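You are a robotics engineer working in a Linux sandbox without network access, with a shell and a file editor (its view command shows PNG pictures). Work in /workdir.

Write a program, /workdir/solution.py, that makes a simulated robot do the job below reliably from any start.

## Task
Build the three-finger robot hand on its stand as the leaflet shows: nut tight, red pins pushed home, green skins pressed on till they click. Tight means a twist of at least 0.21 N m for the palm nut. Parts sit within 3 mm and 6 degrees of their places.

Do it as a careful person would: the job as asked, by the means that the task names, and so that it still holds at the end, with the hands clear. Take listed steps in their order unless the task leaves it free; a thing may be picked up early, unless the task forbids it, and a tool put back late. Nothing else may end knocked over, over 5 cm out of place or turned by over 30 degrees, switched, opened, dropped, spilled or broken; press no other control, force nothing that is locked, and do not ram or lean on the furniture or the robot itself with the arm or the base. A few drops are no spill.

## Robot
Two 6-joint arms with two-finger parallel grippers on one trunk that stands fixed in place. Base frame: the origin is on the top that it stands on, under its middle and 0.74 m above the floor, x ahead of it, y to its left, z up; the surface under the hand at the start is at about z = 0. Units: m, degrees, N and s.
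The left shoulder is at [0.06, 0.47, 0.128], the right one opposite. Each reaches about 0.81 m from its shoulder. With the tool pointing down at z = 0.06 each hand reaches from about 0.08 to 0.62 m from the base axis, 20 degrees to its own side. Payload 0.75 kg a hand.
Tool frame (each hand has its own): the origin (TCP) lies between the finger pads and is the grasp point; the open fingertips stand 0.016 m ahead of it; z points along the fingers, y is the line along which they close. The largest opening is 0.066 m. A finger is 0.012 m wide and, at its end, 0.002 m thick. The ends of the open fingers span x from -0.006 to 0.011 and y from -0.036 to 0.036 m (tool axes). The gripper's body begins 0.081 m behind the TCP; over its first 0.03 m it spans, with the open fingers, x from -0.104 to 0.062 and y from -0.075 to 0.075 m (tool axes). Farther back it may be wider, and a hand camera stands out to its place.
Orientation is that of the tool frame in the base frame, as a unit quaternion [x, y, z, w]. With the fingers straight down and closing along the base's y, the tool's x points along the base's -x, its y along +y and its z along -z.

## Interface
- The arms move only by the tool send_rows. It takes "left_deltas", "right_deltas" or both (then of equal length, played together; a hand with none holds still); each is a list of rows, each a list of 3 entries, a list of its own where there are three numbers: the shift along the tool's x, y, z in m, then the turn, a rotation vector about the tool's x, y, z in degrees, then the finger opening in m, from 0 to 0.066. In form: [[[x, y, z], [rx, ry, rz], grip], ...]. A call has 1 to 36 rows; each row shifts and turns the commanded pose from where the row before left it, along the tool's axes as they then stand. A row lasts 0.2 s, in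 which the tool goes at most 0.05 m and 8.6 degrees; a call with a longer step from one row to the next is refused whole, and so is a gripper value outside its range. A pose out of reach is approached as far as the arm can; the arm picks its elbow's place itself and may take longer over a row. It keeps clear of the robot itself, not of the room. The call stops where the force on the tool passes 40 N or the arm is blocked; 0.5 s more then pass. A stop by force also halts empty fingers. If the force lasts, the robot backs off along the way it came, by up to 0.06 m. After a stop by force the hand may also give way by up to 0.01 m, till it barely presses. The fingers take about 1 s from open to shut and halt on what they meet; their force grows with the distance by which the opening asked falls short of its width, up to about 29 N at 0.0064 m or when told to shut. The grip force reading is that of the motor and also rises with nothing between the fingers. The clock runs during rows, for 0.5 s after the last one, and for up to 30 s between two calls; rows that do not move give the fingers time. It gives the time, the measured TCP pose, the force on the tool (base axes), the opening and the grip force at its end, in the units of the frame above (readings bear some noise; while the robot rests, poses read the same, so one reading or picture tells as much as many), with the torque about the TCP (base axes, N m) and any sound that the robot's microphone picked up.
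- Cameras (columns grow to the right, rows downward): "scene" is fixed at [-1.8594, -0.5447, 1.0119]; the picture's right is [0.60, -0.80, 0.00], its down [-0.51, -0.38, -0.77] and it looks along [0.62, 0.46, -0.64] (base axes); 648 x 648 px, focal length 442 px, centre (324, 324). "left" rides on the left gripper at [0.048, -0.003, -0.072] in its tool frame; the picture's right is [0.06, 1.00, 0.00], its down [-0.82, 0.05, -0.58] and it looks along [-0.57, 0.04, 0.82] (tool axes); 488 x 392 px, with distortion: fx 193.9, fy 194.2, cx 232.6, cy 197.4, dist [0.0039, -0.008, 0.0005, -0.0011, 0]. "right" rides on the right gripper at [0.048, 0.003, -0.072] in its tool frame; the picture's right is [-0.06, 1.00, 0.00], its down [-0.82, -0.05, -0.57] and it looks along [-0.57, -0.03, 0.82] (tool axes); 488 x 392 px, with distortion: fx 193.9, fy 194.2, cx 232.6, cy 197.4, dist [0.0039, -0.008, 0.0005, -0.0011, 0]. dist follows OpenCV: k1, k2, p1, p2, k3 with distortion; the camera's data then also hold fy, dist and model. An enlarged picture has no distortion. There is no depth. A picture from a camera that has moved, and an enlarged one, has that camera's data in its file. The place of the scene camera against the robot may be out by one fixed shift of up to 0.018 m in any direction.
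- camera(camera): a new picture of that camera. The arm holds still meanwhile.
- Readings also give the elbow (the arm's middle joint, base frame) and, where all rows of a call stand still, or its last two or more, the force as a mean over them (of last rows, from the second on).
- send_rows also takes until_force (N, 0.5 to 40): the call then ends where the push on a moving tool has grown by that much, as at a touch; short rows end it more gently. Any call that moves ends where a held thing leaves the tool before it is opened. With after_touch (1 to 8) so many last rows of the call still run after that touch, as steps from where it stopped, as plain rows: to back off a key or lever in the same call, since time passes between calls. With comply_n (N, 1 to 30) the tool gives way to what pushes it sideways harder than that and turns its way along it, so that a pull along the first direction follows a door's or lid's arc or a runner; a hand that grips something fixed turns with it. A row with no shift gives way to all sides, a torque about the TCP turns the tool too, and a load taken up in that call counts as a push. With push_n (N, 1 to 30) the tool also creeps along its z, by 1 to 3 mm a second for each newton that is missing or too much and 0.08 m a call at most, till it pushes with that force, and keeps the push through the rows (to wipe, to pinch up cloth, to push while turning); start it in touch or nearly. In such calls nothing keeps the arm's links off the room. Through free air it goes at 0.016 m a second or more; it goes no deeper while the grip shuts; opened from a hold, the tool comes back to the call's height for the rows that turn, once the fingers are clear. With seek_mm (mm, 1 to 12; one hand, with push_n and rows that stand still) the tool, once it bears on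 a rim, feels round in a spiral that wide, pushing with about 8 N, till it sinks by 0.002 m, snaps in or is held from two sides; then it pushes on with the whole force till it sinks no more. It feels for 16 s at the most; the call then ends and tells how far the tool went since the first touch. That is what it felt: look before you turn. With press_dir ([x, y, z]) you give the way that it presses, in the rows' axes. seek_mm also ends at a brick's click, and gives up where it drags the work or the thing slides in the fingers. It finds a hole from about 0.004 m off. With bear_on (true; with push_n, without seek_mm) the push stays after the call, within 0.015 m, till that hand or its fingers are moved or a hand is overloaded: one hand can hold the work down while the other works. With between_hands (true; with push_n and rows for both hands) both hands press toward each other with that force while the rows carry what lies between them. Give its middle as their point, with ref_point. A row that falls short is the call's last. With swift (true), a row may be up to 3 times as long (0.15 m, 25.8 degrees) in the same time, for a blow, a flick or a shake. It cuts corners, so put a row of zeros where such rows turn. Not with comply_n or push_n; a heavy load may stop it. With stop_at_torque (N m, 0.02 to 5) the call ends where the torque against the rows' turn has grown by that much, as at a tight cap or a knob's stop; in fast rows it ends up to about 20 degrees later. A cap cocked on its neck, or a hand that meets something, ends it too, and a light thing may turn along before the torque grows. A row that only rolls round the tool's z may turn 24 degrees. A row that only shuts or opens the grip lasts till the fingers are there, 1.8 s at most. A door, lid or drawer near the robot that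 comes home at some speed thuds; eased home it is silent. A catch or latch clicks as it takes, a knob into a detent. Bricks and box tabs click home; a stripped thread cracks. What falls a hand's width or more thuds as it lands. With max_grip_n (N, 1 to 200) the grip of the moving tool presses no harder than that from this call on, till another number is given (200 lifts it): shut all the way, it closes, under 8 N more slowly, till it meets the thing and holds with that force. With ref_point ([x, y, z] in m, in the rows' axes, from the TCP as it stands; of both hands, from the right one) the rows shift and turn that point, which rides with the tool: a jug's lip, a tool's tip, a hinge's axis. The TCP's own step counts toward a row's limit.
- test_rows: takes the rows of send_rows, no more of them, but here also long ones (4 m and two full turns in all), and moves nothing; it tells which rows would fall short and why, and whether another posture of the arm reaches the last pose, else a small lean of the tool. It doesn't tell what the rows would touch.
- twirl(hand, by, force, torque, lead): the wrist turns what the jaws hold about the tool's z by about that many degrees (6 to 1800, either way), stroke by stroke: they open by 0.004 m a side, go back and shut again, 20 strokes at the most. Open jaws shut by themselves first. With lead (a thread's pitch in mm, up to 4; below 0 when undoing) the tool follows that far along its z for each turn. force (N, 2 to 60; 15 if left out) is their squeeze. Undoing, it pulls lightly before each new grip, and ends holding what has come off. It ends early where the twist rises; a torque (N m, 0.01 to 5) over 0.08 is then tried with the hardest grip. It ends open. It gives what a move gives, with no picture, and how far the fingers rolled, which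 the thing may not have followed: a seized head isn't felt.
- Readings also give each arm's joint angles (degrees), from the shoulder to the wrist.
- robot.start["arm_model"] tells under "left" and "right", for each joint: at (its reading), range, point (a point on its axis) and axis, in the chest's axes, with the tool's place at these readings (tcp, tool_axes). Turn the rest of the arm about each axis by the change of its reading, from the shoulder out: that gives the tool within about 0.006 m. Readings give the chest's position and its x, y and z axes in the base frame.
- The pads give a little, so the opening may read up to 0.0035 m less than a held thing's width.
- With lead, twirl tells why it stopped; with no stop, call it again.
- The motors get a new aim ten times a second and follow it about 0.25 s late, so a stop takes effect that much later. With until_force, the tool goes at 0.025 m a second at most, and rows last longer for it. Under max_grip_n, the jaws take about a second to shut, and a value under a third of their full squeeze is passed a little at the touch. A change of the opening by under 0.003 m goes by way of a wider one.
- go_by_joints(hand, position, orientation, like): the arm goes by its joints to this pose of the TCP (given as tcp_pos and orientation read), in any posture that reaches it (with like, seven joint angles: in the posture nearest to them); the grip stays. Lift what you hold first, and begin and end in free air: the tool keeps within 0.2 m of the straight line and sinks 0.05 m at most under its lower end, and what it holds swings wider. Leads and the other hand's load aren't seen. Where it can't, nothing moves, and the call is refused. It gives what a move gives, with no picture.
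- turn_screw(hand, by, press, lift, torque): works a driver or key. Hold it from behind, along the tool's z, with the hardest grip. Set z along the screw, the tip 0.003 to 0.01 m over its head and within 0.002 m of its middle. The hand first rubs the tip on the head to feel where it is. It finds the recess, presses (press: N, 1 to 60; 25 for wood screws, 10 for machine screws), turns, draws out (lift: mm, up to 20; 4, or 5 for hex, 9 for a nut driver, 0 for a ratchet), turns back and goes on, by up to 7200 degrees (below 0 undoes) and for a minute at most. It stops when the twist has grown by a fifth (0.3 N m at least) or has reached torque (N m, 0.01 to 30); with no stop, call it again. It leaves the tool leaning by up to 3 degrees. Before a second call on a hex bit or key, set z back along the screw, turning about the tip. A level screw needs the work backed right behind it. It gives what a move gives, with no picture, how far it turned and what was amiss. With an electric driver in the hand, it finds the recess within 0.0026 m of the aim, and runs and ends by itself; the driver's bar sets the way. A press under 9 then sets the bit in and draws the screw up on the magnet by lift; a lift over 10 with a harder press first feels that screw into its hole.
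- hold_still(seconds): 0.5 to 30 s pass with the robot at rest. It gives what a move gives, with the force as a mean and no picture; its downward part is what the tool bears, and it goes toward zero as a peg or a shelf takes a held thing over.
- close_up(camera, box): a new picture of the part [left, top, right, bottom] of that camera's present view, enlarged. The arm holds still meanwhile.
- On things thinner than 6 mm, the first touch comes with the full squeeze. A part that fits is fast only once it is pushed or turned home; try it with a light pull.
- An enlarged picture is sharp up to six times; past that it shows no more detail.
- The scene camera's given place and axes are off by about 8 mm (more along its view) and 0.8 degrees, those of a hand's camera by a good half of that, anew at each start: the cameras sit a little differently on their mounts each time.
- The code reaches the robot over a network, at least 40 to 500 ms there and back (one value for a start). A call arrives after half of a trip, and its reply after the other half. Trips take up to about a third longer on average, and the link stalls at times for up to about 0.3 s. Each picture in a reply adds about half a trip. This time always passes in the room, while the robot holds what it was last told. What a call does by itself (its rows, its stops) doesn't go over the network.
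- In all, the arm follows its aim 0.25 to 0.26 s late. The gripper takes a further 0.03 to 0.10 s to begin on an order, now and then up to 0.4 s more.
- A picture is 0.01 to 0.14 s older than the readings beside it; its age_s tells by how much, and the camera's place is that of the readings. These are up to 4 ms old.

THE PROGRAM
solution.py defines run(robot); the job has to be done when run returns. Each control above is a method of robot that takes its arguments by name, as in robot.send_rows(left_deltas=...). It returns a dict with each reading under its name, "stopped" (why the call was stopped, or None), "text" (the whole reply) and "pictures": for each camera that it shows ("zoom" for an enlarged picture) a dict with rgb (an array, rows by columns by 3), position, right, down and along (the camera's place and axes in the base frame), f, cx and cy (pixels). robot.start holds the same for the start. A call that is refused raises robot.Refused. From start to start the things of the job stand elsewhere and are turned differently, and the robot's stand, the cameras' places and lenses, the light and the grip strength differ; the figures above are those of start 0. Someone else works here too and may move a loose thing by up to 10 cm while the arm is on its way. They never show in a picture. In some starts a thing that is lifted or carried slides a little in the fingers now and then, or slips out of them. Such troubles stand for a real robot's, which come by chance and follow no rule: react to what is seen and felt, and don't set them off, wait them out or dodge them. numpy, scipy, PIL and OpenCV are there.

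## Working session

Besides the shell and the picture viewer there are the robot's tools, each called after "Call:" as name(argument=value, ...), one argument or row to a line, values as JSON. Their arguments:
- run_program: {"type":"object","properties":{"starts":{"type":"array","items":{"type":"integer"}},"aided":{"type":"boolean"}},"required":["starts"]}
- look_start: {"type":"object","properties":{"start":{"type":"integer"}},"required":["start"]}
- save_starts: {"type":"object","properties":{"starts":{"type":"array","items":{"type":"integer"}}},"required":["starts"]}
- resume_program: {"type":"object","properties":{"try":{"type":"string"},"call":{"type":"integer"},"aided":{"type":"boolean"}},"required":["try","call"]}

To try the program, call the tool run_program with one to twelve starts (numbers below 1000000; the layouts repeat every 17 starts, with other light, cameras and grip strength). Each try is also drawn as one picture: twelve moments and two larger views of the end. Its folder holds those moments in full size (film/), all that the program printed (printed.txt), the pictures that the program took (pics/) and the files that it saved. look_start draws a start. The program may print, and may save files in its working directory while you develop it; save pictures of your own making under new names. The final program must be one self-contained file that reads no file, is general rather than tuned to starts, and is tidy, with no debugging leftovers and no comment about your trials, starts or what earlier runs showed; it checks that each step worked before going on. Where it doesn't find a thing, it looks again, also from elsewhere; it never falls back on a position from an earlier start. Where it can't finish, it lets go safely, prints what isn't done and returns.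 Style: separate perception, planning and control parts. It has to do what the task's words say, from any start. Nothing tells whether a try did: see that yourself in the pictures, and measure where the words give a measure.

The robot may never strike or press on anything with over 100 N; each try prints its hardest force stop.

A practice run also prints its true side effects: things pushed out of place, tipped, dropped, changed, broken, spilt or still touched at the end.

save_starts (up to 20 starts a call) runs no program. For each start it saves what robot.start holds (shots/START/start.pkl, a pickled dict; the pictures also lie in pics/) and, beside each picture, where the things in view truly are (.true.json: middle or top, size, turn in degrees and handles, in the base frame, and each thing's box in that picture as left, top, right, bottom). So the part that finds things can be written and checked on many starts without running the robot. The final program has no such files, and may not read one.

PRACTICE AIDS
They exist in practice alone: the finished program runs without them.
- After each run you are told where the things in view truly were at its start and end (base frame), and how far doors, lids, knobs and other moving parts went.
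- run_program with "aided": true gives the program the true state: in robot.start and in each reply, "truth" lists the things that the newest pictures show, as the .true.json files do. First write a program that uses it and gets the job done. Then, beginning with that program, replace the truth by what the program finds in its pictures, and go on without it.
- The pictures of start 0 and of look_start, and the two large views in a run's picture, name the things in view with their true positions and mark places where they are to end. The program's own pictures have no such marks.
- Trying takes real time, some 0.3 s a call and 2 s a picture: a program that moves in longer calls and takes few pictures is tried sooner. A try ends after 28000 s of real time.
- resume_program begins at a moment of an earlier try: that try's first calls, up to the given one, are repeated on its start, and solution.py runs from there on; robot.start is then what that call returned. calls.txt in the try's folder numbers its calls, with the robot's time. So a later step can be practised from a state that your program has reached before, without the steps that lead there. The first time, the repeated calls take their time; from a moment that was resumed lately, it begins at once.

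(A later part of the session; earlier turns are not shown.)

```bash
cd /workdir && cat src/d_plan.py src/e_control.py
```

```text
# ======================================================================================
# Planning: grasps and ways
# ======================================================================================

TIPS = 16.0             # from the tool's origin to the fingertips
PIN_SHORT = 8.0         # how far short of home a pin is let go, to be pushed the rest of the way
PAD = 3.0               # the middle of a fingertip, along the tool's x


def pointing_down(yaw, pitch=0.0):
    """The tool's turn when its camera faces this way and its fingers lean that far the same way."""
    return spin(z=yaw) @ spin(y=180 - pitch)


def raised(pose, height):
    return shift(z=height) @ pose


def mast_room(tool):
    """How far the gripper's body stays from the mast."""
    return MAST.clearance(carry(tool, BODY))


def route(start, goal, height, roll):
    """Positions of the tool, a row each, and the share of its turn: up, round the mast and down."""
    ends = np.array([start[:3, 3], goal[:3, 3]])
    radii, angles = np.linalg.norm(ends[:, :2], axis=1), np.arctan2(ends[:, 1], ends[:, 0])
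    wide = roll > 30 or abs(angles[1] - angles[0]) > 0.6
    swing = np.maximum(radii, 165 if wide else 0)
    heights = np.maximum(ends[:, 2], height)
    stops = np.array([(radii[0], angles[0], ends[0, 2], 0), (radii[0], angles[0], heights[0], 0),
                      (swing[0], angles[0], heights[0], 0), (swing[1], angles[1], heights[1], 1),
                      (radii[1], angles[1], heights[1], 1), (radii[1], angles[1], ends[1, 2], 1)])
    rows = []
    for one, other in zip(stops, stops[1:]):
        change = np.abs(other - one)
        length = np.linalg.norm(change[:3] * (1, swing.max(), 1))
        count = int(np.ceil(max(length / 22, change[3] * roll / 5.5) - 1e-6))
        shares = np.arange(1, count + 1) / max(count, 1)
        for radius, angle, z, share in one + (shares - np.sin(2 * np.pi * shares) / 20)[:, None] * (other - one):
            rows.append(((radius * np.cos(angle), radius * np.sin(angle), z), share))
    return rows or [(ends[1], 1.0)]


def strain(arm, tool):
    """How awkward a pose of the tool is for the arm: 0 when easy, above 100 when it cannot be had."""
    joints = arm.calibration.joints_for(tool)
    if joints is None:
        return 1000.0
    room, stretch, mast = arm.linkage.room(joints), arm.linkage.stretch(joints), mast_room(tool)
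    barred = room < 4 or stretch > 0.985 or mast < 3
    return 100.0 * barred + max(0, 20 - room) / 4 + max(0, stretch - 0.89) * 70 + max(0, 25 - mast) / 4


def viewpoint(arm, target, distance, aside=0.0):
    """A pose from which the camera sees the target clear of the fingers."""
    shoulder = arm.linkage.points[0]
    ahead = np.degrees(np.arctan2(*(target - shoulder)[1::-1]))
    poses = [(pitch / 10 + abs(turn) / 30, shift(*target) @ pointing_down(ahead + aside + turn, pitch) @ shift(-28, 0, 72 - distance))
             for pitch in (0, 10, 20, 30, 40) for turn in (0, 25, -25, 50, -50)]
    return min(poses, key=lambda entry: entry[0] + strain(arm, entry[1]))[1]


def grasps(kind, resting):
    """The ways to hold a part, as (cost, the tool's pose in the part's frame, the width between the fingers)."""
    if kind is PIN:
        head = inverse(resting) @ shift(*carry(resting, (0, 0, 7))) @ spin(z=heading(resting @ spin(y=90))) @ shift(z=-3)
        return [(cost, head @ pointing_down(yaw, pitch) @ shift(-PAD, 0, -TIPS), kind.width)
                for cost, yaw, pitch in ((0, 0, 18), (0.5, 0, 14), (2, 0, 10), (3, 180, -16), (3.5, 180, -12), (5, 180, -8))]
    yaws = {KNUCKLE.name: range(0, 360, 90), LINK.name: range(0, 360, 90), COVER.name: range(0, 360, 60)}.get(kind.name, range(0, 360, 30))
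    pitches = (0,) if kind is NUT else (0, 10, 20, 30)
    across = 0.0 if kind is NUT else PAD
    return [(pitch / 8, shift(z=kind.tips) @ pointing_down(yaw, pitch) @ shift(-across, 0, -TIPS),
             21.85 if kind in (KNUCKLE, LINK) and yaw % 180 else kind.width) for yaw in yaws for pitch in pitches]


def seatings(kind, seat, held):
    """The poses in which a part that is held so may go onto its seat."""
    if kind is PIN:
        up, level = -held[2, :3], seat[2, :3]
        upright = np.degrees(np.arctan2(level[1], level[0]) - np.arctan2(up[1], up[0]))
        return [seat @ spin(z=upright + turn) for turn in range(-40, 41, 5)]
    return [seat @ spin(z=turn) for turn in kind.turns or range(0, 360, 15)]


def hovering(kind, seat, skyline):
    """Where a part waits, clear of all that is built, before it goes onto its seat."""
    if kind is PIN:
        return raised(seat @ shift(z=kind.plunge + 9), 25)
    return raised(seat, max(skyline + 10 - seat[2, 3] - kind.foot, kind.plunge + 15))


def best_seating(arm, kind, seat, held, built, skyline):
    """Of those poses, the easiest for the arm, with its cost."""
    fingers = finger_points(kind.width + 8)

    def cost(pose):
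        tool = pose @ inverse(held)
        room = built.clearance(carry(pose @ shift(z=PIN_SHORT * (kind is PIN)) @ inverse(held), fingers))
        reach = max(strain(arm, tool), strain(arm, hovering(kind, pose, skyline) @ inverse(held)))
        return reach + 2 * max(0, 5 - room) + abs(wrap(heading(tool) - 180)) / 120 + (180 - lean(tool)) / 40

    return min(((cost(pose), pose) for pose in seatings(kind, seat, held)), key=lambda entry: entry[0])


def choose_grasp(arm, kind, resting, seat, built, skyline):
    """The grasp that suits both the place where the part rests and its seat."""
    options = []
    for cost, grasp, width in grasps(kind, resting):
        tool = resting @ grasp
        cost += max(strain(arm, tool), strain(arm, raised(tool, 60))) + abs(wrap(heading(tool) - 180)) / 180
        if cost < min([entry[0] for entry in options] + [100]):
            options.append((cost + best_seating(arm, kind, seat, inverse(grasp), built, skyline)[0], grasp, width))
    cost, grasp, width = min(options + [(100, None, None)], key=lambda entry: entry[0])
    if grasp is None:
        raise Trouble(f"no grasp of the {kind.name} is within reach")
    return grasp, width


def stroke_ends(arm):
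    """How far the hand can turn back and on about its own axis, clear of the mast and of the joint's ends."""
    def free(angle):
        return abs(arm.joints[5] + angle * arm.linkage.handedness) < 165 and mast_room(arm.pose @ spin(z=angle)) > 10

    back = on = 0
    while free(back - 5):
        back -= 5
    while free(on + 5):
        on += 5
    return back, on


# ======================================================================================
# Control: one arm with its soft, sticky joints
# ======================================================================================

OPEN = 66.0
STIFFNESS = np.array([43, 265, 227, 78, 37, 10.4])      # of the joints, in N m a radian


class Trouble(Exception):
    """A step did not work."""


class Linkage:
    """The kinematics of one arm, in the terms of its own readings."""

    def __init__(self, start, side):
        model = start["arm_model"][side]
        self.used = [i for i, axis in enumerate(model["axis"]) if np.linalg.norm(axis) > 0.5]
        chest = np.eye(4)
        chest[:3, :3], chest[:3, 3] = np.array(start["chest axes"]).T, np.array(start["chest position"]) * 1000
        self.home = np.array(model["at"])[self.used]
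        self.limits = np.array(model["range"])[self.used]
        self.points = carry(chest, np.array(model["point"])[self.used] * 1000)
        self.axes = unit(np.array(model["axis"])[self.used] @ chest[:3, :3].T)
        self.tool = chest @ frame(np.array(model["tcp"]) * 1000,
                                  Rotation.from_matrix(np.array(model["tool_axes"]).T).as_rotvec(degrees=True))
        self.handedness = np.sign(self.axes[5] @ self.tool[:3, 2])

    def _chain(self, joints):
        pose, points, axes = np.eye(4), [], []
        for point, axis, angle in zip(self.points, self.axes, joints - self.home):
            points.append(carry(pose, point))
            axes.append(pose[:3, :3] @ axis)
            step = frame(turn=axis * angle)
            step[:3, 3] = point - step[:3, :3] @ point
            pose = pose @ step
        return pose @ self.tool, np.array(points), np.array(axes)

    def pose(self, joints):
        return self._chain(joints)[0]

    def jacobian(self, joints):
        pose, points, axes = self._chain(joints)
        return np.vstack([np.radians(np.cross(axes, pose[:3, 3] - points)).T, axes.T])

    def solve(self, goal, near):
        """The joint angles for a pose, found from a posture near it."""
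        joints = np.array(near, float)
        for _ in range(60):
            pose, points, axes = self._chain(joints)
            error = np.r_[goal[:3, 3] - pose[:3, 3], turn_of(goal @ inverse(pose))]
            if np.abs(error).max() < 1e-4:
                return joints
            jacobian = np.vstack([np.radians(np.cross(axes, pose[:3, 3] - points)).T, axes.T])
            step = np.linalg.solve(jacobian.T @ jacobian + 1e-4 * np.eye(6), jacobian.T @ error)
            joints += step * min(1.0, 20 / np.abs(step).max())
        return None

    def posture(self, goal):
        """The elbow-up joint angles for a pose that points roughly down, or None."""
        sense = self.axes[0, 2]
        azimuth = np.degrees(np.arctan2(*(goal[:2, 3] - self.points[0, :2])[::-1]))
        joints = np.array([sense * azimuth, 0, 100, 0, 80, 0.0])
        upright = self.pose(joints)
        joints[5] = self.handedness * heading(inverse(upright) @ goal)
        joints = self.solve(goal, joints)
        return None if joints is None else wrap(joints)

    def stretch(self, joints):
        """The distance from shoulder to wrist, as a share of the longest."""
        shoulder, elbow, _, wrist = self._chain(joints)[1][1:5]
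        return np.linalg.norm(wrist - shoulder) / (np.linalg.norm(elbow - shoulder) + np.linalg.norm(wrist - elbow))

    def room(self, joints):
        """How far the posture stays from the nearest end stop."""
        if joints is None:
            return -180.0
        return np.minimum(joints - self.limits[:, 0], self.limits[:, 1] - joints).min()


class Friction:
    """Tracks how far each joint's command leads the joint, and the lead at which it breaks loose."""

    USUAL = np.array([0.2, 1.1, 0.5, 0.15, 0.3, 0.35])
    SCATTER = np.array([0.1, 0.2, 0.2, 0.15, 0.15, 0.2])

    def __init__(self):
        self.band = self.USUAL.copy()
        self.lead = np.zeros(6)
        self.doubt = np.array([np.diag([band ** 2, (0.25 * band) ** 2]) for band in self.USUAL])

    def lose_track(self):
        self.lead[:] = 0
        self.doubt[:, 0, 1] = self.doubt[:, 1, 0] = 0
        self.doubt[:, 0, 0] = np.square(self.USUAL)

    def learn(self, travel, pull, way):
        """After a free move in which these joints were pulled along and then eased by pull."""
        for j in range(6):
            self.doubt[j] += np.diag([0.01 + 0.006 * travel, 0.002 + 0.0005 * travel]) ** 2
            if way[j]:
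                surplus = way[j] * (self.lead[j] + pull[j]) - self.band[j]
                slope = np.array([way[j], -1.0])
                gain = self.doubt[j] @ slope / (slope @ self.doubt[j] @ slope + self.SCATTER[j] ** 2)
                self.lead[j] -= gain[0] * surplus
                self.band[j] = np.clip(self.band[j] - gain[1] * surplus, 0.4 * self.USUAL[j], 2.0 * self.USUAL[j])
                self.doubt[j] -= np.outer(gain, slope @ self.doubt[j])


class Arm:
    """Moves one hand. Its poses are true ones: the readings mended by the calibration."""

    def __init__(self, robot, side):
        self.robot, self.side = robot, side
        self.linkage = Linkage(robot.start, side)
        self.calibration = Calibration(self.linkage)
        self.friction = Friction()
        self.read(robot.start)
        self.opening = min(self.gap, OPEN)

    def read(self, reply):
        self.reply = reply
        pose = np.eye(4)
        pose[:3, :3] = Rotation.from_quat(reply[self.side + "_orientation"]).as_matrix()
        pose[:3, 3] = np.array(reply[self.side + "_tcp_pos"]) * 1000
        rough = np.array(reply[self.side + "_joint angles"])[self.linkage.used]
        exact = self.linkage.solve(pose, rough)
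        self.joints = rough if exact is None else exact
        self.gap = reply[self.side + "_finger_gap"] * 1000
        self.force = np.array(reply[self.side + "_force"])
        self.twist = np.array(reply[self.side + "_torque"]) @ pose[:3, 2]
        return reply

    @property
    def pose(self):
        return self.calibration.tool(self.joints)

    def send(self, commands, **options):
        """Plays commanded postures, a row each, from the command that stands."""
        poses = [self.linkage.pose(joints) for joints in [self.joints + self.friction.lead] + list(commands)]
        steps = []
        for one, other in zip(poses, poses[1:]):
            step = offset_of(inverse(one) @ other)
            count = int(max(np.linalg.norm(step[:3]) / 45, np.linalg.norm(step[3:]) / 8)) + 1
            stops = [frame(share * step[:3], share * step[3:]) for share in np.linspace(0, 1, count + 1)]
            steps += [offset_of(inverse(last) @ stop).round(5) for last, stop in zip(stops, stops[1:])]
        rows = [[(step[:3] / 1000).tolist(), step[3:].tolist(), self.opening / 1000] for step in steps]
        for first in range(0, len(rows), 36):
            reply = self.read(self.robot.send_rows(**{self.side + "_deltas": rows[first:first + 36]}, **options))
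            if reply["stopped"]:
                self.friction.lose_track()
                return False
        self.friction.lead = commands[-1] - self.joints
        return True

    def wait(self, rows=2, **options):
        return self.send([self.joints + self.friction.lead] * rows, **options)

    def grip(self, opening, **options):
        self.opening = float(np.clip(opening, 0, OPEN))
        return self.wait(1, **options)

    def play(self, path, free=True, ease=True, load=np.zeros(6), **options):
        """Follows postures with the command leading by the friction; with ease it ends with the joints slack."""
        band, before = self.friction.band, self.joints
        last, way, commands = before, np.zeros(6), []
        for row, joints in enumerate(path, 1):
            moving = np.abs(joints - last) > 0.06
            way, last = np.where(moving, np.sign(joints - last), way), np.where(moving, joints, last)
            commands.append(joints + way * band + load * row / len(path))
        pace = np.abs(path[-1] - ([before] * 3 + list(path))[-4]).max()
        went = self.send(commands + commands[-1:] * int(np.clip(2 + pace / 1.5, 2, 7)) + [path[-1]] * ease, **options)
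        if went and free:
            moved = self.joints - before
            slid = (np.abs(moved) > 0.3) | (way * (path[-1] - self.joints) > 0.3)
            self.friction.learn(np.abs(moved).max(), way * band * ease, way * slid)
        return went

    def path_through(self, poses, speed):
        """Postures, a row each, along straight lines through these poses."""
        path, joints, pose = [], self.joints, self.pose
        for goal in poses:
            step = offset_of(inverse(pose) @ goal)
            count = int(max(np.linalg.norm(step[:3]) / (0.2 * speed), np.linalg.norm(step[3:]) / 6)) + 1
            for share in np.arange(1, count + 1) / count:
                joints = self.calibration.joints_for(pose @ frame(share * step[:3], share * step[3:]), joints)
                if self.linkage.room(joints) < 1:
                    raise Trouble("a pose is out of the arm's reach")
                path.append(joints)
            pose = goal
        return path

    def move(self, *poses, speed=80.0, **options):
        return self.play(self.path_through(poses, speed), **options)

    def press(self, goal, point, force):
        """Goes to a nearby pose while this point of the hand takes up a force, which stays on."""
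        jacobian = self.linkage.jacobian(self.joints)
        levers = np.degrees(jacobian[:3].T) + np.cross(jacobian[3:].T, self.pose[:3, :3] @ point)
        load = np.degrees(levers @ force / 1000 / STIFFNESS)
        path = self.path_through([goal], 15)
        return self.play(path + path[-1:] * (4 - len(path)), free=False, ease=False, load=load)

    def seek(self, direction, force, width):
        """Presses this way and feels round in a spiral till what is held sinks in."""
        self.wait(3, push_n=force, seek_mm=width, press_dir=(self.pose[:3, :3].T @ direction).tolist())

    def roll(self, angle, pace, rest=2, **options):
        """Turns the last joint alone, clockwise as the tool points, by this many degrees a row."""
        count, command = int(np.ceil(abs(angle) / pace)), self.joints + self.friction.lead
        steps = [angle / count] * count + [0.0] * rest
        for first in range(0, len(steps), 36):
            rows = [[[0, 0, 0], [0, 0, step], self.opening / 1000] for step in steps[first:first + 36]]
            if self.read(self.robot.send_rows(**{self.side + "_deltas": rows}, **options))["stopped"]:
                self.friction.lose_track()
                return False
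        command[5] += angle * self.linkage.handedness
        self.friction.lead = command - self.joints
        return True

    def settle(self, goal, point, axis, within):
        """Nudges the hand till this point of it lies that near the line through its goal, asking less each time."""
        for slack in np.linspace(1, 3, 9):
            miss = carry(self.pose, point) - carry(goal, point)
            if np.linalg.norm(np.cross(miss, axis)) < within * slack and abs(miss @ axis) < 1.2 * slack:
                break
            self.move(goal)

    def travel(self, goal, height):
        """Goes to a distant pose, at this height at least and round the mast."""
        end = self.calibration.joints_for(goal)
        if self.linkage.room(end) < 1:
            raise Trouble("a pose is out of the arm's reach")
        path = []
        for position, share in route(self.pose, goal, height, np.abs(end - self.joints)[3:].max()):
            joints = self.joints + share * (end - self.joints)
            pose = self.calibration.tool(joints)
            pose[:3, 3] = position
            path.append(self.calibration.joints_for(pose, joints))
        return self.play(path)
```

```bash
cd /workdir && cat src/f_job.py; cat dev/exp.py dev/devtools.py; cat dev/build.sh dev/sub.py dev/v.py dev/lib.py
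```

```text
# ======================================================================================
# The job
# ======================================================================================

TIGHT = 0.21        # N m
WRIST_DRAG = 0.06   # N m of the twist that is read go into the wrist's own friction
SEEN = 0.58     # the share of a shape's edges that has to be found


def assembly(base, placed):
    shape = Shape().add(base)
    for other, pose in placed:
        shape.add(other, pose)
    return shape


class Hand:
    """One arm with its camera, the kit in front of it and its own idea of where things are."""

    def __init__(self, robot, side, parts, board, everything):
        self.arm = Arm(robot, side)
        self.eye = Eye(robot, self.arm)
        self.parts, self.board, self.everything = parts, board, everything
        self.sense = 1 if side == "left" else -1
        self.kit = self.stand = None
        self.part = self.held = None

    def kit_shape(self, without=None):
        return assembly(self.board, [(p.kind.shape, p.slot) for p in self.parts if p.state == "kit" and p is not without])

    def stand_shape(self):
        return assembly(STAND, [(p.kind.shape, p.seat) for p in self.everything if p.state == "built"])

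    def built(self):
        return Shape().add(self.stand_shape(), self.stand)

    def skyline(self):
        """The height of what stands on the bench."""
        return max([84.0] + [p.seat[2, 3] + p.kind.top for p in self.everything if p.state == "built"])

    def blockers(self):
        found = [self.eye.fingers()]
        if self.part:
            found.append((self.part.kind.shape, inverse(self.eye.mount) @ self.held))
        return found

    def travel(self, tool):
        below = TIPS + 5
        if self.part:
            below = max(below, carry(self.held, self.part.kind.shape.corners())[:, 2].max() + 5)
        self.arm.travel(tool, self.skyline() + below + 12)

    # ---- looking ----

    def survey(self, shape, middle, turns):
        """Searches the bench round a place for a landmark, from one viewpoint after another."""
        for aside, reach in ((45, 100), (0, 130), (80, 130)):
            self.travel(viewpoint(self.arm, np.array([*middle, 30]), 330, aside * self.sense))
            fit = self.eye.search(shape, [shift(*middle) @ spin(z=turn) for turn in turns], reach, self.blockers())
            if fit.score > SEEN:
                return self.register(fit, True)
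        raise Trouble("a kit or the stand is not to be seen")

    def register(self, fit, anew):
        calibration = self.arm.calibration
        if anew:
            calibration.adopt(self.eye.pose @ fit.pose)
        calibration.learn(self.arm.joints, self.eye.mount, fit)
        return calibration.landmark()

    def follow(self, shape, pose, anew, reach=12.0):
        """Looks at a landmark from where the hand is; gives its pose, or None if it is not there."""
        fit = self.eye.sight(shape, inverse(self.eye.pose) @ pose, (8, 8, 5, 2, 2, 4), self.blockers(), reach=reach)
        return self.register(fit, anew) if fit.score > SEEN and fit.count > 60 else None

    def find_kit(self):
        shape = self.kit_shape()
        self.kit = self.survey(shape, (120, 240 * self.sense), range(-120, -59, 6))
        for distance, aside in ((240, -10), (220, 110)):
            self.travel(viewpoint(self.arm, carry(self.kit, (0, 20, 20)), distance, aside * self.sense))
            seen = self.follow(shape, self.kit, False, reach=20)
            self.kit = self.kit if seen is None else seen

    def find_stand(self, turn=0.0):
        middle = (175, -35) if self.stand is None else self.stand[:2, 3]
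        self.stand = self.survey(self.stand_shape(), middle, turn + np.arange(-56, 57, 8))

    def look_at_held(self, leeway):
        """Measures how the part sits in the fingers."""
        mount = self.eye.mount
        fit = self.eye.sight(self.part.kind.shape, inverse(mount) @ self.held, leeway, [self.eye.fingers()], reach=5)
        if fit.score > SEEN:
            self.held = mount @ fit.pose
        return fit.score > SEEN

    # ---- fetching ----

    def fetch(self, part):
        arm, kind = self.arm, part.kind
        resting = self.kit @ part.slot
        grasp, width = choose_grasp(arm, kind, resting, self.stand @ part.seat, self.built(), self.skyline())
        arm.opening = min(width + 18, OPEN)
        self.travel(raised(resting @ grasp, 45))
        back = inverse(self.eye.pose)
        others = [self.eye.fingers(), (self.kit_shape(without=part), back @ self.kit)]
        leeway = (6, 0.7, 6, 0.3, 2, 0.3) if kind is PIN else (6, 6, 0.7, 0.3, 0.3, 3 if kind.turns else 0.01)
        fit = self.eye.sight(kind.shape, back @ resting, leeway, others, reach=10)
        if fit.score < SEEN:
            raise Trouble(f"the {kind.name} is not in its place")
        resting = self.eye.pose @ fit.pose
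        tool, tips = resting @ grasp, (PAD, 0, TIPS)
        arm.move(raised(tool, 14), tool, speed=40)
        arm.settle(tool, tips, (0, 0, 1), 1.0)
        self.held = inverse(arm.pose) @ resting
        self.held[1, 3] = (inverse(grasp))[1, 3]
        arm.grip(0)
        self.part, part.state = part, "held"
        arm.move(raised(arm.pose, 30), speed=30, free=False)
        arm.move(raised(arm.pose, 25))
        self.look_at_held((0.7, 0.7, 0.7, 1.5, 1.5, 1.5 if kind.turns else 0.01))

    def bring(self, part):
        """Holds the part above its seat; gives the seat's pose."""
        arm, kind = self.arm, part.kind
        turn = inverse(self.stand) @ best_seating(arm, kind, self.stand @ part.seat, self.held, self.built(), self.skyline())[1]
        self.travel(hovering(kind, self.stand @ turn, self.skyline()) @ inverse(self.held))
        seen = self.follow(self.stand_shape(), self.stand, True)
        if seen is None:
            self.find_stand(heading(self.stand))
            return self.bring(part)
        self.stand = seen
        self.look_at_held((0.5, 0.5, 0.5, 1.5, 1.5, 1.5 if kind.turns else 0.01))
        return turn

    # ---- fitting ----

    def misfit(self, seat):
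        """The held part's offset from its seat, in the seat's frame."""
        return offset_of(inverse(seat) @ self.arm.pose @ self.held)

    def tool_over(self, seat, gap):
        return seat @ shift(z=gap) @ inverse(self.held)

    def push_to(self, seat, gap, speed=10.0):
        self.arm.move(self.tool_over(seat, gap), speed=speed, free=False, ease=False)
        return self.misfit(seat)[2]

    def aim(self, part, turn):
        """Brings the part to just short of its first touch, by what the camera sees from close by."""
        arm, kind = self.arm, part.kind
        arm.move(self.tool_over(self.stand @ turn, kind.plunge + 9), speed=50)
        seen = self.follow(self.stand_shape(), self.stand, False, reach=5)
        if seen is not None:
            self.stand = seen
        seat = self.stand @ turn
        arm.move(self.tool_over(seat, kind.plunge + 3), speed=30)
        arm.settle(self.tool_over(seat, kind.plunge + 3), carry(self.held, (0, 0, kind.foot)), seat[:3, 2], 0.4)
        return seat

    def enter(self, part, seat):
        """Starts the part into its seat, feeling for the way where it lands on the rim."""
        plunge = part.kind.plunge
        if self.push_to(seat, plunge - 7, speed=8) > plunge - 2.5:
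            self.arm.seek(-seat[:3, 2], 10, 3)
        return self.misfit(seat)[2] < plunge - 2.5

    def press(self, part, seat, forces, short=0.0):
        """Presses the held part on, harder and harder, till it is no farther than this from its seat."""
        gap = self.push_to(seat, short, speed=15)
        for force in forces:
            self.arm.press(self.tool_over(seat, max(gap - 5, short - 1)), self.held[:3, 3], -force * seat[:3, 2])
            gap = self.misfit(seat)[2]
            if gap < short + 1.2:
                return True
        return False

    def let_go(self):
        arm = self.arm
        arm.move(arm.pose, free=False)
        arm.grip(arm.gap + 9)
        self.part.state, self.part = "built", None

    def withdraw(self):
        arm = self.arm
        arm.move(arm.pose @ shift(z=-30), raised(arm.pose @ shift(z=-30), 15), speed=40)

    def push_pin(self, seat, gap):
        """Pushes a pin that sticks out by this much home with the shut fingertips."""
        arm, axis = self.arm, seat[:3, 2]
        tool = arm.pose
        edge = np.array([PAD - 5 * np.sign(tool[:3, 0] @ axis), 0, TIPS - 3])
        tool[:3, 3] += carry(seat, (0, 0, PIN.top)) - carry(tool, edge)

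        def sticks_out():
            return (carry(arm.pose, edge) - carry(tool, edge)) @ axis

        arm.move(shift(*axis * (gap + 6)) @ tool, speed=30)
        arm.grip(0.5)
        arm.settle(shift(*axis * (gap + 5)) @ tool, edge, axis, 1.0)
        for force in (2, 4, 6, 9, 12, 15):
            arm.press(shift(*axis * max(sticks_out() - 8, -1)) @ tool, edge, -force * axis)
            log("PUSHPIN", force, sticks_out(), arm.force)
            if force > 5 and sticks_out() < 1.5:
                break
        arm.move(shift(*axis * 10) @ tool, speed=30, free=False)
        arm.opening = 30

    def inspect(self, part):
        """The part's offset from its seat as the camera sees it, or None."""
        part.state = "held"
        rest = self.stand_shape()
        part.state = "built"
        seen = self.follow(self.stand_shape(), self.stand, True, reach=6)
        if seen is None:
            return None
        self.stand, back = seen, inverse(self.eye.pose)
        seat = back @ self.stand @ part.seat
        leeway = (2, 2, 4, 3, 3, 3 if part.kind.turns else 0.01)
        fit = self.eye.sight(part.kind.shape, seat, leeway, [self.eye.fingers(), (rest, back @ self.stand)], reach=5)
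        return offset_of(inverse(seat) @ fit.pose) if fit.score > SEEN else None

    def retire(self):
        """Takes the hand out of the way, to its own side."""
        self.arm.opening = OPEN
        self.travel(shift(220, 330 * self.sense, 260) @ pointing_down(-40 * self.sense))

    # ---- the nut ----

    def nut_height(self, seat, height):
        fit = self.eye.sight(NUT.shape, inverse(self.eye.pose) @ raised(seat, height), (1, 1, 3, 0.3, 0.3, 0.01),
                             [self.eye.fingers()], reach=4)
        if fit.score < SEEN:
            raise Trouble("the nut is not on the stud")
        return (inverse(seat) @ self.eye.pose @ fit.pose)[2, 3]

    def regrip_nut(self, seat, height):
        """Lets go, turns back and grips the nut again; gives its height over its seat."""
        arm = self.arm
        arm.grip(NUT.width + 8)
        arm.roll(stroke_ends(arm)[0], 24, rest=3)
        height = self.nut_height(seat, height)
        tool = arm.pose
        tool[:3, 3] = carry(seat, (0, 0, height + NUT.tips + 1 + TIPS))
        arm.move(tool)
        arm.settle(tool, (0, 0, TIPS), (0, 0, 1), 0.6)
        arm.grip(0)
        return height

    def tighten(self):
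        """Turns on in small steps till the twist is there or the fingers slip; gives the greatest twist."""
        twists = [0.0, 0.0]
        for _ in range(min(20, stroke_ends(self.arm)[1] // 2)):
            self.arm.roll(2.5, 1.25, rest=3)
            twists.append(-self.arm.twist - WRIST_DRAG)
            if np.mean(twists[-3:]) > 1.35 * TIGHT:
                break
        return np.convolve(twists + [0.0], np.ones(3) / 3, "valid").max()

    def screw_down(self, seat, height):
        """Runs the held nut down the stud, stroke by stroke, and tightens it."""
        arm = self.arm
        for _ in range(24):
            if not arm.roll(max(stroke_ends(arm)[1], 5), 12 if height > 1.3 else 4, stop_at_torque=0.15):
                twist = self.tighten()
                if twist > 1.15 * TIGHT and height < 1.3:
                    return twist
            height = self.regrip_nut(seat, height)
        raise Trouble("the nut does not get tight")

def put(h, part):
    log("PART", part.kind.name)
    h.fetch(part)
    log("HELD", offset_of(h.held), h.arm.gap, h.arm.reply[h.arm.side + "_grasp_force"])
    turn = h.bring(part)
    for attempt in range(3):
        seat = h.aim(part, turn)
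        log("AIMED", h.misfit(seat), "lean %.0f" % (180 - lean(h.arm.pose)), "room %.1f" % h.built().clearance(carry(h.tool_over(seat, 0), finger_points(h.arm.gap))))
        if part.kind is NUT:
            gap = h.push_to(seat, 3, 8)
            h.arm.move(h.arm.pose, free=False)
            log("TWIST", h.screw_down(seat, gap))
            break
        ok = h.enter(part, seat)
        log("ENTER", ok, h.misfit(seat), h.arm.force)
        if ok:
            forces = {"skin": (5, 8, 11, 14, 17, 20), "pin": (1, 3, 6)}.get(part.kind.name, (6, 12))
            ok = h.press(part, seat, forces, PIN_SHORT * (part.kind is PIN))
            log("PRESS", ok, h.misfit(seat), h.arm.force)
            if part.kind is SKIN or part.kind is PIN and h.misfit(seat)[2] < 15: ok = True
        if ok: break
        h.arm.move(h.tool_over(seat, part.kind.plunge + 12), speed=20, free=False)
        h.look_at_held((0.7, 0.7, 0.7, 1.5, 1.5, 1.5 if part.kind.turns else 0.01))
    else:
        raise Trouble("no go")
    gap = h.misfit(seat)[2]
    h.let_go()
    if part.kind is PIN: h.push_pin(seat, gap)
    h.withdraw()
    log("INSPECT", h.inspect(part))

def look_across(h, target, dist, ahead):
    """camera level, looking along heading `ahead` at target"""
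    return shift(*target) @ pointing_down(ahead, 72) @ shift(-48 + dist * np.tan(np.radians(15)), 0, 72 - dist)

def main(robot):
    palm, digits = leaflet()
    parts = palm + digits
    robot = Counted(robot, RESUME[0])
    L, R = restore(robot, RESUME[1], parts)
    L.board, R.board = make_knuckle_kit(), make_finger_kit()
    nut = palm[4]
    if nut.state != "built":
        log("TWIST", L.tighten())
        L.let_go(); L.withdraw()
        log("INSPECT", L.inspect(nut))
        L.retire()
        R.find_kit()
        R.stand = L.stand
        R.find_stand(heading(L.stand))
        checkpoint(robot, (L, R), parts, "right")
    for part in digits:
        if part.state != "built":
            put(R, part)
            checkpoint(robot, (L, R), parts, part.kind.name)
    R.retire()


# ---- dev only ----
import pickle, time
np.set_printoptions(precision=2, suppress=True, linewidth=200)
def log(*a):
    with open("log.txt", "a") as f: print(*a, file=f)
_n = [0]
def snapshot(pic, items, blockers=(), name=""):
    im = cv2.resize(pic.rgb, None, fx=1.5, fy=1.5, interpolation=cv2.INTER_CUBIC)
    for shape, pose in items:
        pts, px, nr = edges_in(pic, pose, *visible_edges(shape, pose, blockers))
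        if not len(pts): continue
        d, t = pic.crossings(px, nr, 2)
        ok = ((np.abs(d) < 1) & (t > 0.25)).any(1)
        for (u, v), o in zip((px + 0.5) * 1.5 - 0.5, ok):
            cv2.circle(im, (int(round(u * 16)), int(round(v * 16))), 12, (0, 255, 0) if o else (255, 0, 255), -1, cv2.LINE_AA, 4)
    im = np.ascontiguousarray(im[::-1, ::-1, ::-1])
    _n[0] += 1
    cv2.putText(im, "%d %s" % (_n[0], name), (4, 18), 0, 0.6, (0, 255, 255), 2)
    cv2.imwrite("v%03d.jpg" % _n[0], im)
    return _n[0]
_take, _sight, _search, _send = Eye.take, Eye.sight, Eye.search, Arm.send
def take(self, *a, **k):
    self.last = _take(self, *a, **k); return self.last
def sight(self, shape, pose, leeway, blockers=(), **k):
    self.last = None
    fit = _sight(self, shape, pose, leeway, blockers, **k)
    if self.last is not None:
        n = snapshot(self.last, [(shape, fit.pose)], blockers, "%.2f" % fit.score)
        pickle.dump((self.last.rgb, self.last.f, self.last.centre, vars(shape), pose, leeway, [(vars(b), p) for b, p in blockers], k, fit.pose, self.pose), open("s%03d.pkl" % n, "wb"))
        log("  sight v%03d x%.1f score %.2f n %d" % (n, self.last.f / 194, fit.score, fit.count), "off", offset_of(inverse(pose) @ fit.pose), "sd", np.sqrt(np.diag(fit.doubt)) if fit.doubt is not None else None)
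    return fit
def search(self, shape, poses, reach, blockers=(), **k):
    t = time.process_time()
    fit = _search(self, shape, poses, reach, blockers, **k)
    n = snapshot(self.last, [(shape, fit.pose)], blockers, "search %.2f" % fit.score)
    pickle.dump((self.last.rgb, self.last.f, self.last.centre, vars(shape), poses, reach, [(vars(b), p) for b, p in blockers], k, fit.pose, self.pose), open("s%03d.pkl" % n, "wb"))
    log("  search v%03d score %.2f n %d" % (n, fit.score, fit.count), offset_of(self.pose @ fit.pose), "%.1fs" % (time.process_time() - t))
    return fit
def send(self, commands, **k):
    went = _send(self, commands, **k)
    r = self.reply
    extra = [l for l in r["text"].split("\n") if not l.startswith(("left", "right", "chest", "clock", "truth"))]
    log("    t%.0f %s rows %d at" % (r["clock"], self.side[0], len(commands)), self.pose[:3, 3], "lead", self.friction.lead, "F", self.force, "gap %.1f" % self.gap, k or "", r["stopped"] or "", " ".join(extra)[:300])
    return went
Eye.take, Eye.sight, Eye.search, Arm.send = take, sight, search, send

import io, base64, zlib
class Counted:
    def __init__(self, robot, n=0):
        self._r, self.n, self.start, self.Refused = robot, n, robot.start, robot.Refused
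    def __getattr__(self, name):
        f = getattr(self._r, name)
        def g(**k):
            r = f(**k); self.n += 1
            snd = {k2: v for k2, v in r.items() if not k2.startswith(("left", "right", "chest")) and k2 not in ("clock", "text", "pictures", "truth", "stopped")}
            if snd and name != "close_up": log("  EXTRA", self.n, str(snd)[:300])
            if name not in ("send_rows", "close_up", "camera"):
                extra = [l for l in r["text"].split("\n") if not l.startswith(("left", "right", "chest", "clock", "truth"))]
                log("  CALL", self.n, name, k, r.get("stopped"), " | ".join(extra)[:600])
            return r
        return g
KINDS = {k.name: k for k in (KNUCKLE, COVER, NUT, LINK, PIN, CORE, SKIN)}
def checkpoint(robot, obj, parts, name):
    class P(pickle.Pickler):
        def persistent_id(self, o):
            if o is robot: return ("robot",)
            if isinstance(o, type) and globals().get(o.__name__) is o and o is not Rotation: return ("class", o.__name__)
            if isinstance(o, Kind): return ("kind", o.name)
            if isinstance(o, Part): return ("part", [p is o for p in parts].index(True), {k: v for k, v in vars(o).items() if k not in ("kind", "seat", "slot")})
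            if isinstance(o, Picture): return ("lens", o.f, o.centre, o.size)
            if isinstance(o, dict) and "pictures" in o: return ("reply",)
    b = io.BytesIO(); P(b).dump(obj)
    open("ck_%s_%d.bin" % (name, robot.n), "wb").write(zlib.compress(b.getvalue()))
    log("CHECKPOINT", name, robot.n)
def restore(robot, blob, parts):
    class U(pickle.Unpickler):
        def persistent_load(self, i):
            if i[0] == "robot": return robot
            if i[0] == "class": return globals()[i[1]]
            if i[0] == "kind": return KINDS[i[1]]
            if i[0] == "part": vars(parts[i[1]]).update(i[2]); return parts[i[1]]
            if i[0] == "reply": return robot.start
            p = Picture.__new__(Picture); p.f, p.centre, p.size = i[1:]; return p
    return U(io.BytesIO(zlib.decompress(base64.b64decode(blob)))).load()
def truth_of(robot, name=None):
    r = robot.camera(camera="scene")
    return [(t["name"], t["centre"], t["yaw"], t["tilt"], t["foot_top_z"]) for t in r.get("truth", []) if name is None or name in t["name"]]
RESUME = None

def run(robot):
    import traceback
    try:
        main(robot)
    except Exception as e:
        log(traceback.format_exc())
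        print("EXC", repr(e)[:150])
#!/bin/bash
# build.sh [files...] [runs/X/ck_name_N.bin]
cd /workdir; cat src/*.py > solution.py
for f in "$@"; do
  case $f in
    *.bin) n=${f##*_}; echo "RESUME = (${n%.bin}, '$(base64 -w0 $f)')" >> solution.py;;
    *) cat $f >> solution.py;;
  esac
done
python3 -m py_compile solution.py && echo built
def sub(p, a, b):
    p = '/workdir/' + p
    s = open(p).read(); assert s.count(a) == 1, (p, s.count(a), a); open(p, 'w').write(s.replace(a, b))
A, B, C, D, P, E, F = ['src/' + n + '.py' for n in 'a_geometry b_parts c_vision d_eye d_plan e_control f_job'.split()]
#!/usr/bin/env python3
# v.py RUNPREFIX cols scale n1 n2 ... : montage of debug views -> /tmp/m.png
import sys, glob, cv2, numpy as np
d = sorted(glob.glob('/workdir/runs/' + sys.argv[1] + '*'))[0]; cols = int(sys.argv[2]); sc = float(sys.argv[3])
ns = []
for a in sys.argv[4:]:
    ns += list(range(int(a.split('-')[0]), int(a.split('-')[-1]) + 1))
ims = [cv2.imread('%s/v%03d.jpg' % (d, n)) for n in ns]
ims = [cv2.resize(i, None, fx=sc, fy=sc, interpolation=cv2.INTER_AREA) for i in ims if i is not None]
h = max(i.shape[0] for i in ims); w = max(i.shape[1] for i in ims)
M = np.zeros((h * ((len(ims) + cols - 1) // cols), w * cols, 3), np.uint8)
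for k, i in enumerate(ims): M[k // cols * h:k // cols * h + i.shape[0], k % cols * w:k % cols * w + i.shape[1]] = i
cv2.imwrite('/tmp/m.png', M)
import glob, os, pickle, sys
import numpy as np, cv2
np.set_printoptions(precision=2, suppress=True, linewidth=200)
_src = ''.join(open(f).read() for f in sorted(glob.glob('/workdir/src/*.py')))
exec(compile(_src, 'src', 'exec'), globals())

def cam_pose(p):
    T = np.eye(4)
    T[:3, :3] = Rotation.from_matrix(np.array([p['right'], p['down'], p['along']]).T).as_matrix()
    T[:3, 3] = np.array(p['position']) * 1000
    return T

def overlay(pic, items, scale=2, blockers=(), gain=1.0, crop=None):
    im = np.clip(255 * (pic.rgb / 255.) ** (1 / gain), 0, 255).astype(np.uint8)
    im = cv2.resize(im, None, fx=scale, fy=scale, interpolation=cv2.INTER_CUBIC)
    for k, (shape, pose) in enumerate(items):
        others = [it for j, it in enumerate(items) if j != k] + list(blockers)
        pts, px, nr = edges_in(pic, pose, *visible_edges(shape, pose, others))
        if not len(pts): continue
        d, t = pic.crossings(px, nr, 2)
        ok = ((np.abs(d) < 1) & (t > 0.25)).any(1)
        for (u, v), o in zip((px + 0.5) * scale - 0.5, ok):
            cv2.circle(im, (int(round(u * 16)), int(round(v * 16))), 14, (0, 255, 0) if o else (255, 0, 255), -1, cv2.LINE_AA, 4)
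    if crop is not None:
        im = im[int(crop[1]*scale):int(crop[3]*scale), int(crop[0]*scale):int(crop[2]*scale)]
    return im[::-1, ::-1]

def sheet(ims, cols=2, out='/tmp/m.png', labels=None):
    h = max(i.shape[0] for i in ims); w = max(i.shape[1] for i in ims)
    rows = (len(ims) + cols - 1) // cols
    M = np.zeros((h * rows, w * cols, 3), np.uint8)
    for k, i in enumerate(ims):
        y, x = (k // cols) * h, (k % cols) * w
        M[y:y + i.shape[0], x:x + i.shape[1]] = i
        cv2.putText(M, str(labels[k] if labels else k), (x + 3, y + 14), 0, 0.5, (255, 255, 0), 1)
    cv2.imwrite(out, M[..., ::-1])

def tool_pose(r, h):
    T = np.eye(4); T[:3, :3] = Rotation.from_quat(r[h + '_orientation']).as_matrix(); T[:3, 3] = np.array(r[h + '_tcp_pos']) * 1000
    return T

def load_sight(path):
    rgb, f, centre, shape, pose, leeway, blockers, k, fitted, cam = pickle.load(open(path, 'rb'))
    def mk(v):
        s = Shape(); s.__dict__.update(v); return s
    pic = Picture(dict(rgb=rgb, f=f, cx=centre[0] + 0.5, cy=centre[1] + 0.5))
    return pic, mk(shape), pose, leeway, [(mk(b), p) for b, p in blockers], k, fitted, cam
```

View /workdir/start0/pics/000_scene.png

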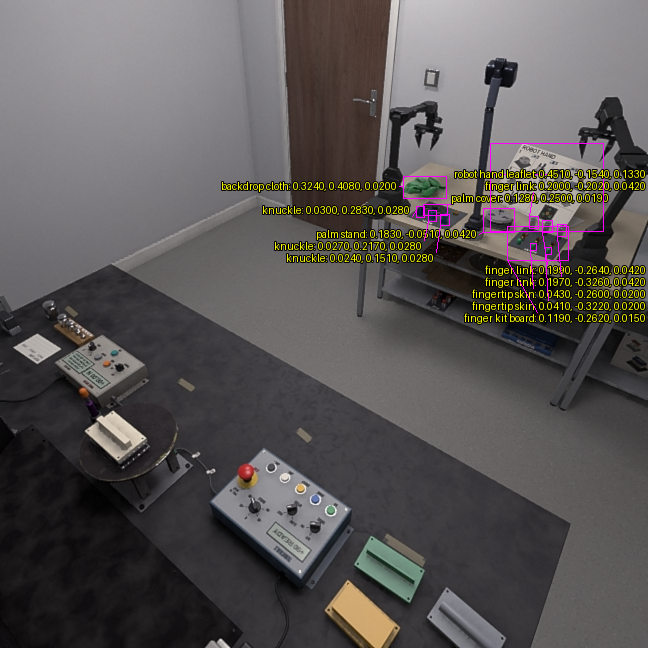

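```bash
cd /workdir && ls runs/ runs/020_start1 | head -150 | tr '\n' ' '; echo; grep -n "PART\|CHECKPOINT" runs/020_start1/log.txt; python3 - <<'E'
import pickle
s=pickle.load(open('shots/1/start.pkl','rb'))
print(s.keys())
print(s['arm_model']['right'])
E
```

```text
runs/: 002_start0 003_start0 004_start0 005_start0 006_start0 007_start1 007_start2 007_start3 007_start4 008_start0 009_start1 009_start3 010_start5 010_start6 011_start5 012_start3 012_start6 013_start3 013_start6 014_start1 015_start0 015_start1 015_start2 015_start3 016_start1 016_start2 017_start1 018_start1 019_start2 020_start1  runs/020_start1: calls.txt ck_core_458.bin ck_core_485.bin ck_core_517.bin ck_link_284.bin ck_link_309.bin ck_link_336.bin ck_pin_370.bin ck_pin_402.bin ck_pin_436.bin ck_right_258.bin ck_skin_543.bin ck_skin_569.bin film film.png log.txt pics printed.txt s001.pkl s002.pkl s003.pkl s004.pkl s005.pkl s006.pkl s007.pkl s008.pkl s009.pkl s010.pkl s011.pkl s012.pkl s013.pkl s014.pkl s015.pkl s016.pkl s017.pkl s018.pkl s019.pkl s020.pkl s021.pkl s022.pkl s023.pkl s024.pkl s025.pkl s026.pkl s027.pkl s028.pkl s029.pkl s030.pkl s031.pkl s032.pkl s033.pkl s034.pkl s035.pkl s036.pkl s037.pkl s038.pkl s039.pkl s040.pkl s041.pkl s042.pkl s043.pkl s044.pkl s045.pkl s046.pkl s047.pkl s048.pkl s049.pkl s050.pkl s051.pkl s052.pkl s053.pkl s054.pkl s055.pkl s056.pkl s057.pkl s058.pkl s059.pkl s060.pkl s061.pkl s062.pkl s063.pkl s064.pkl s065.pkl s066.pkl s067.pkl s068.pkl s069.pkl s070.pkl s071.pkl s072.pkl s073.pkl s074.pkl s075.pkl s076.pkl s077.pkl s078.pkl s079.pkl s080.pkl s081.pkl s082.pkl s083.pkl s084.pkl s085.pkl s086.pkl s087.pkl s088.pkl solution.py v001.jpg v002.jpg v003.jpg v004.jpg v005.jpg v006.jpg v007.jpg v008.jpg v009.jpg v010.jpg 
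23:CHECKPOINT right 258
24:PART link
63:CHECKPOINT link 284
64:PART link
102:CHECKPOINT link 309
103:PART link
143:CHECKPOINT link 336
144:PART pin
194:CHECKPOINT pin 370
195:PART pin
243:CHECKPOINT pin 402
244:PART pin
293:CHECKPOINT pin 436
294:PART core
328:CHECKPOINT core 458
329:PART core
369:CHECKPOINT core 485
370:PART core
415:CHECKPOINT core 517
416:PART skin
456:CHECKPOINT skin 543
457:PART skin
497:CHECKPOINT skin 569
498:PART skin
dict_keys(['stopped', 'text', 'clock', 'left_tcp_pos', 'left_orientation', 'left_force', 'left_torque', 'left_finger_gap', 'left_grasp_force', 'left_joint angles', 'left_elbow', 'right_tcp_pos', 'right_orientation', 'right_force', 'right_torque', 'right_finger_gap', 'right_grasp_force', 'right_joint angles', 'right_elbow', 'chest position', 'chest axes', 'pictures', 'arm_model'])
{'at': [26.11, -18.04, 0.0, 92.72, -0.05, 105.71, 25.97], 'range': [[-175.0, 175.0], [-104.0, 70.0], [0.0, 0.0], [2.0, 178.0], [-175.0, 175.0], [-105.0, 126.0], [-175.0, 175.0]], 'point': [[0.06, -0.47, -0.048], [0.06, -0.47, 0.0], [0.06, -0.47, 0.0], [0.0274, -0.486, 0.3037], [0.2006, -0.4011, 0.3566], [0.2873, -0.3586, 0.383], [0.2866, -0.359, 0.2782]], 'axis': [[0.0, 0.0, 1.0], [-0.4401, 0.8979, 0.0], [0.0, 0.0, 0.0], [-0.4401, 0.8979, 0.0], [0.8661, 0.4245, 0.2641], [-0.4399, 0.898, -0.0008], [-0.0059, -0.0037, -1.0]], 'slides': [False, False, False, False, False, False, False], 'tcp': [0.2862, -0.3594, 0.1832], 'tool_axes': [[-1.0, -0.0015, 0.0051], [-0.0015, 1.0, -0.0037], [-0.0051, -0.0037, -1.0]]}
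```

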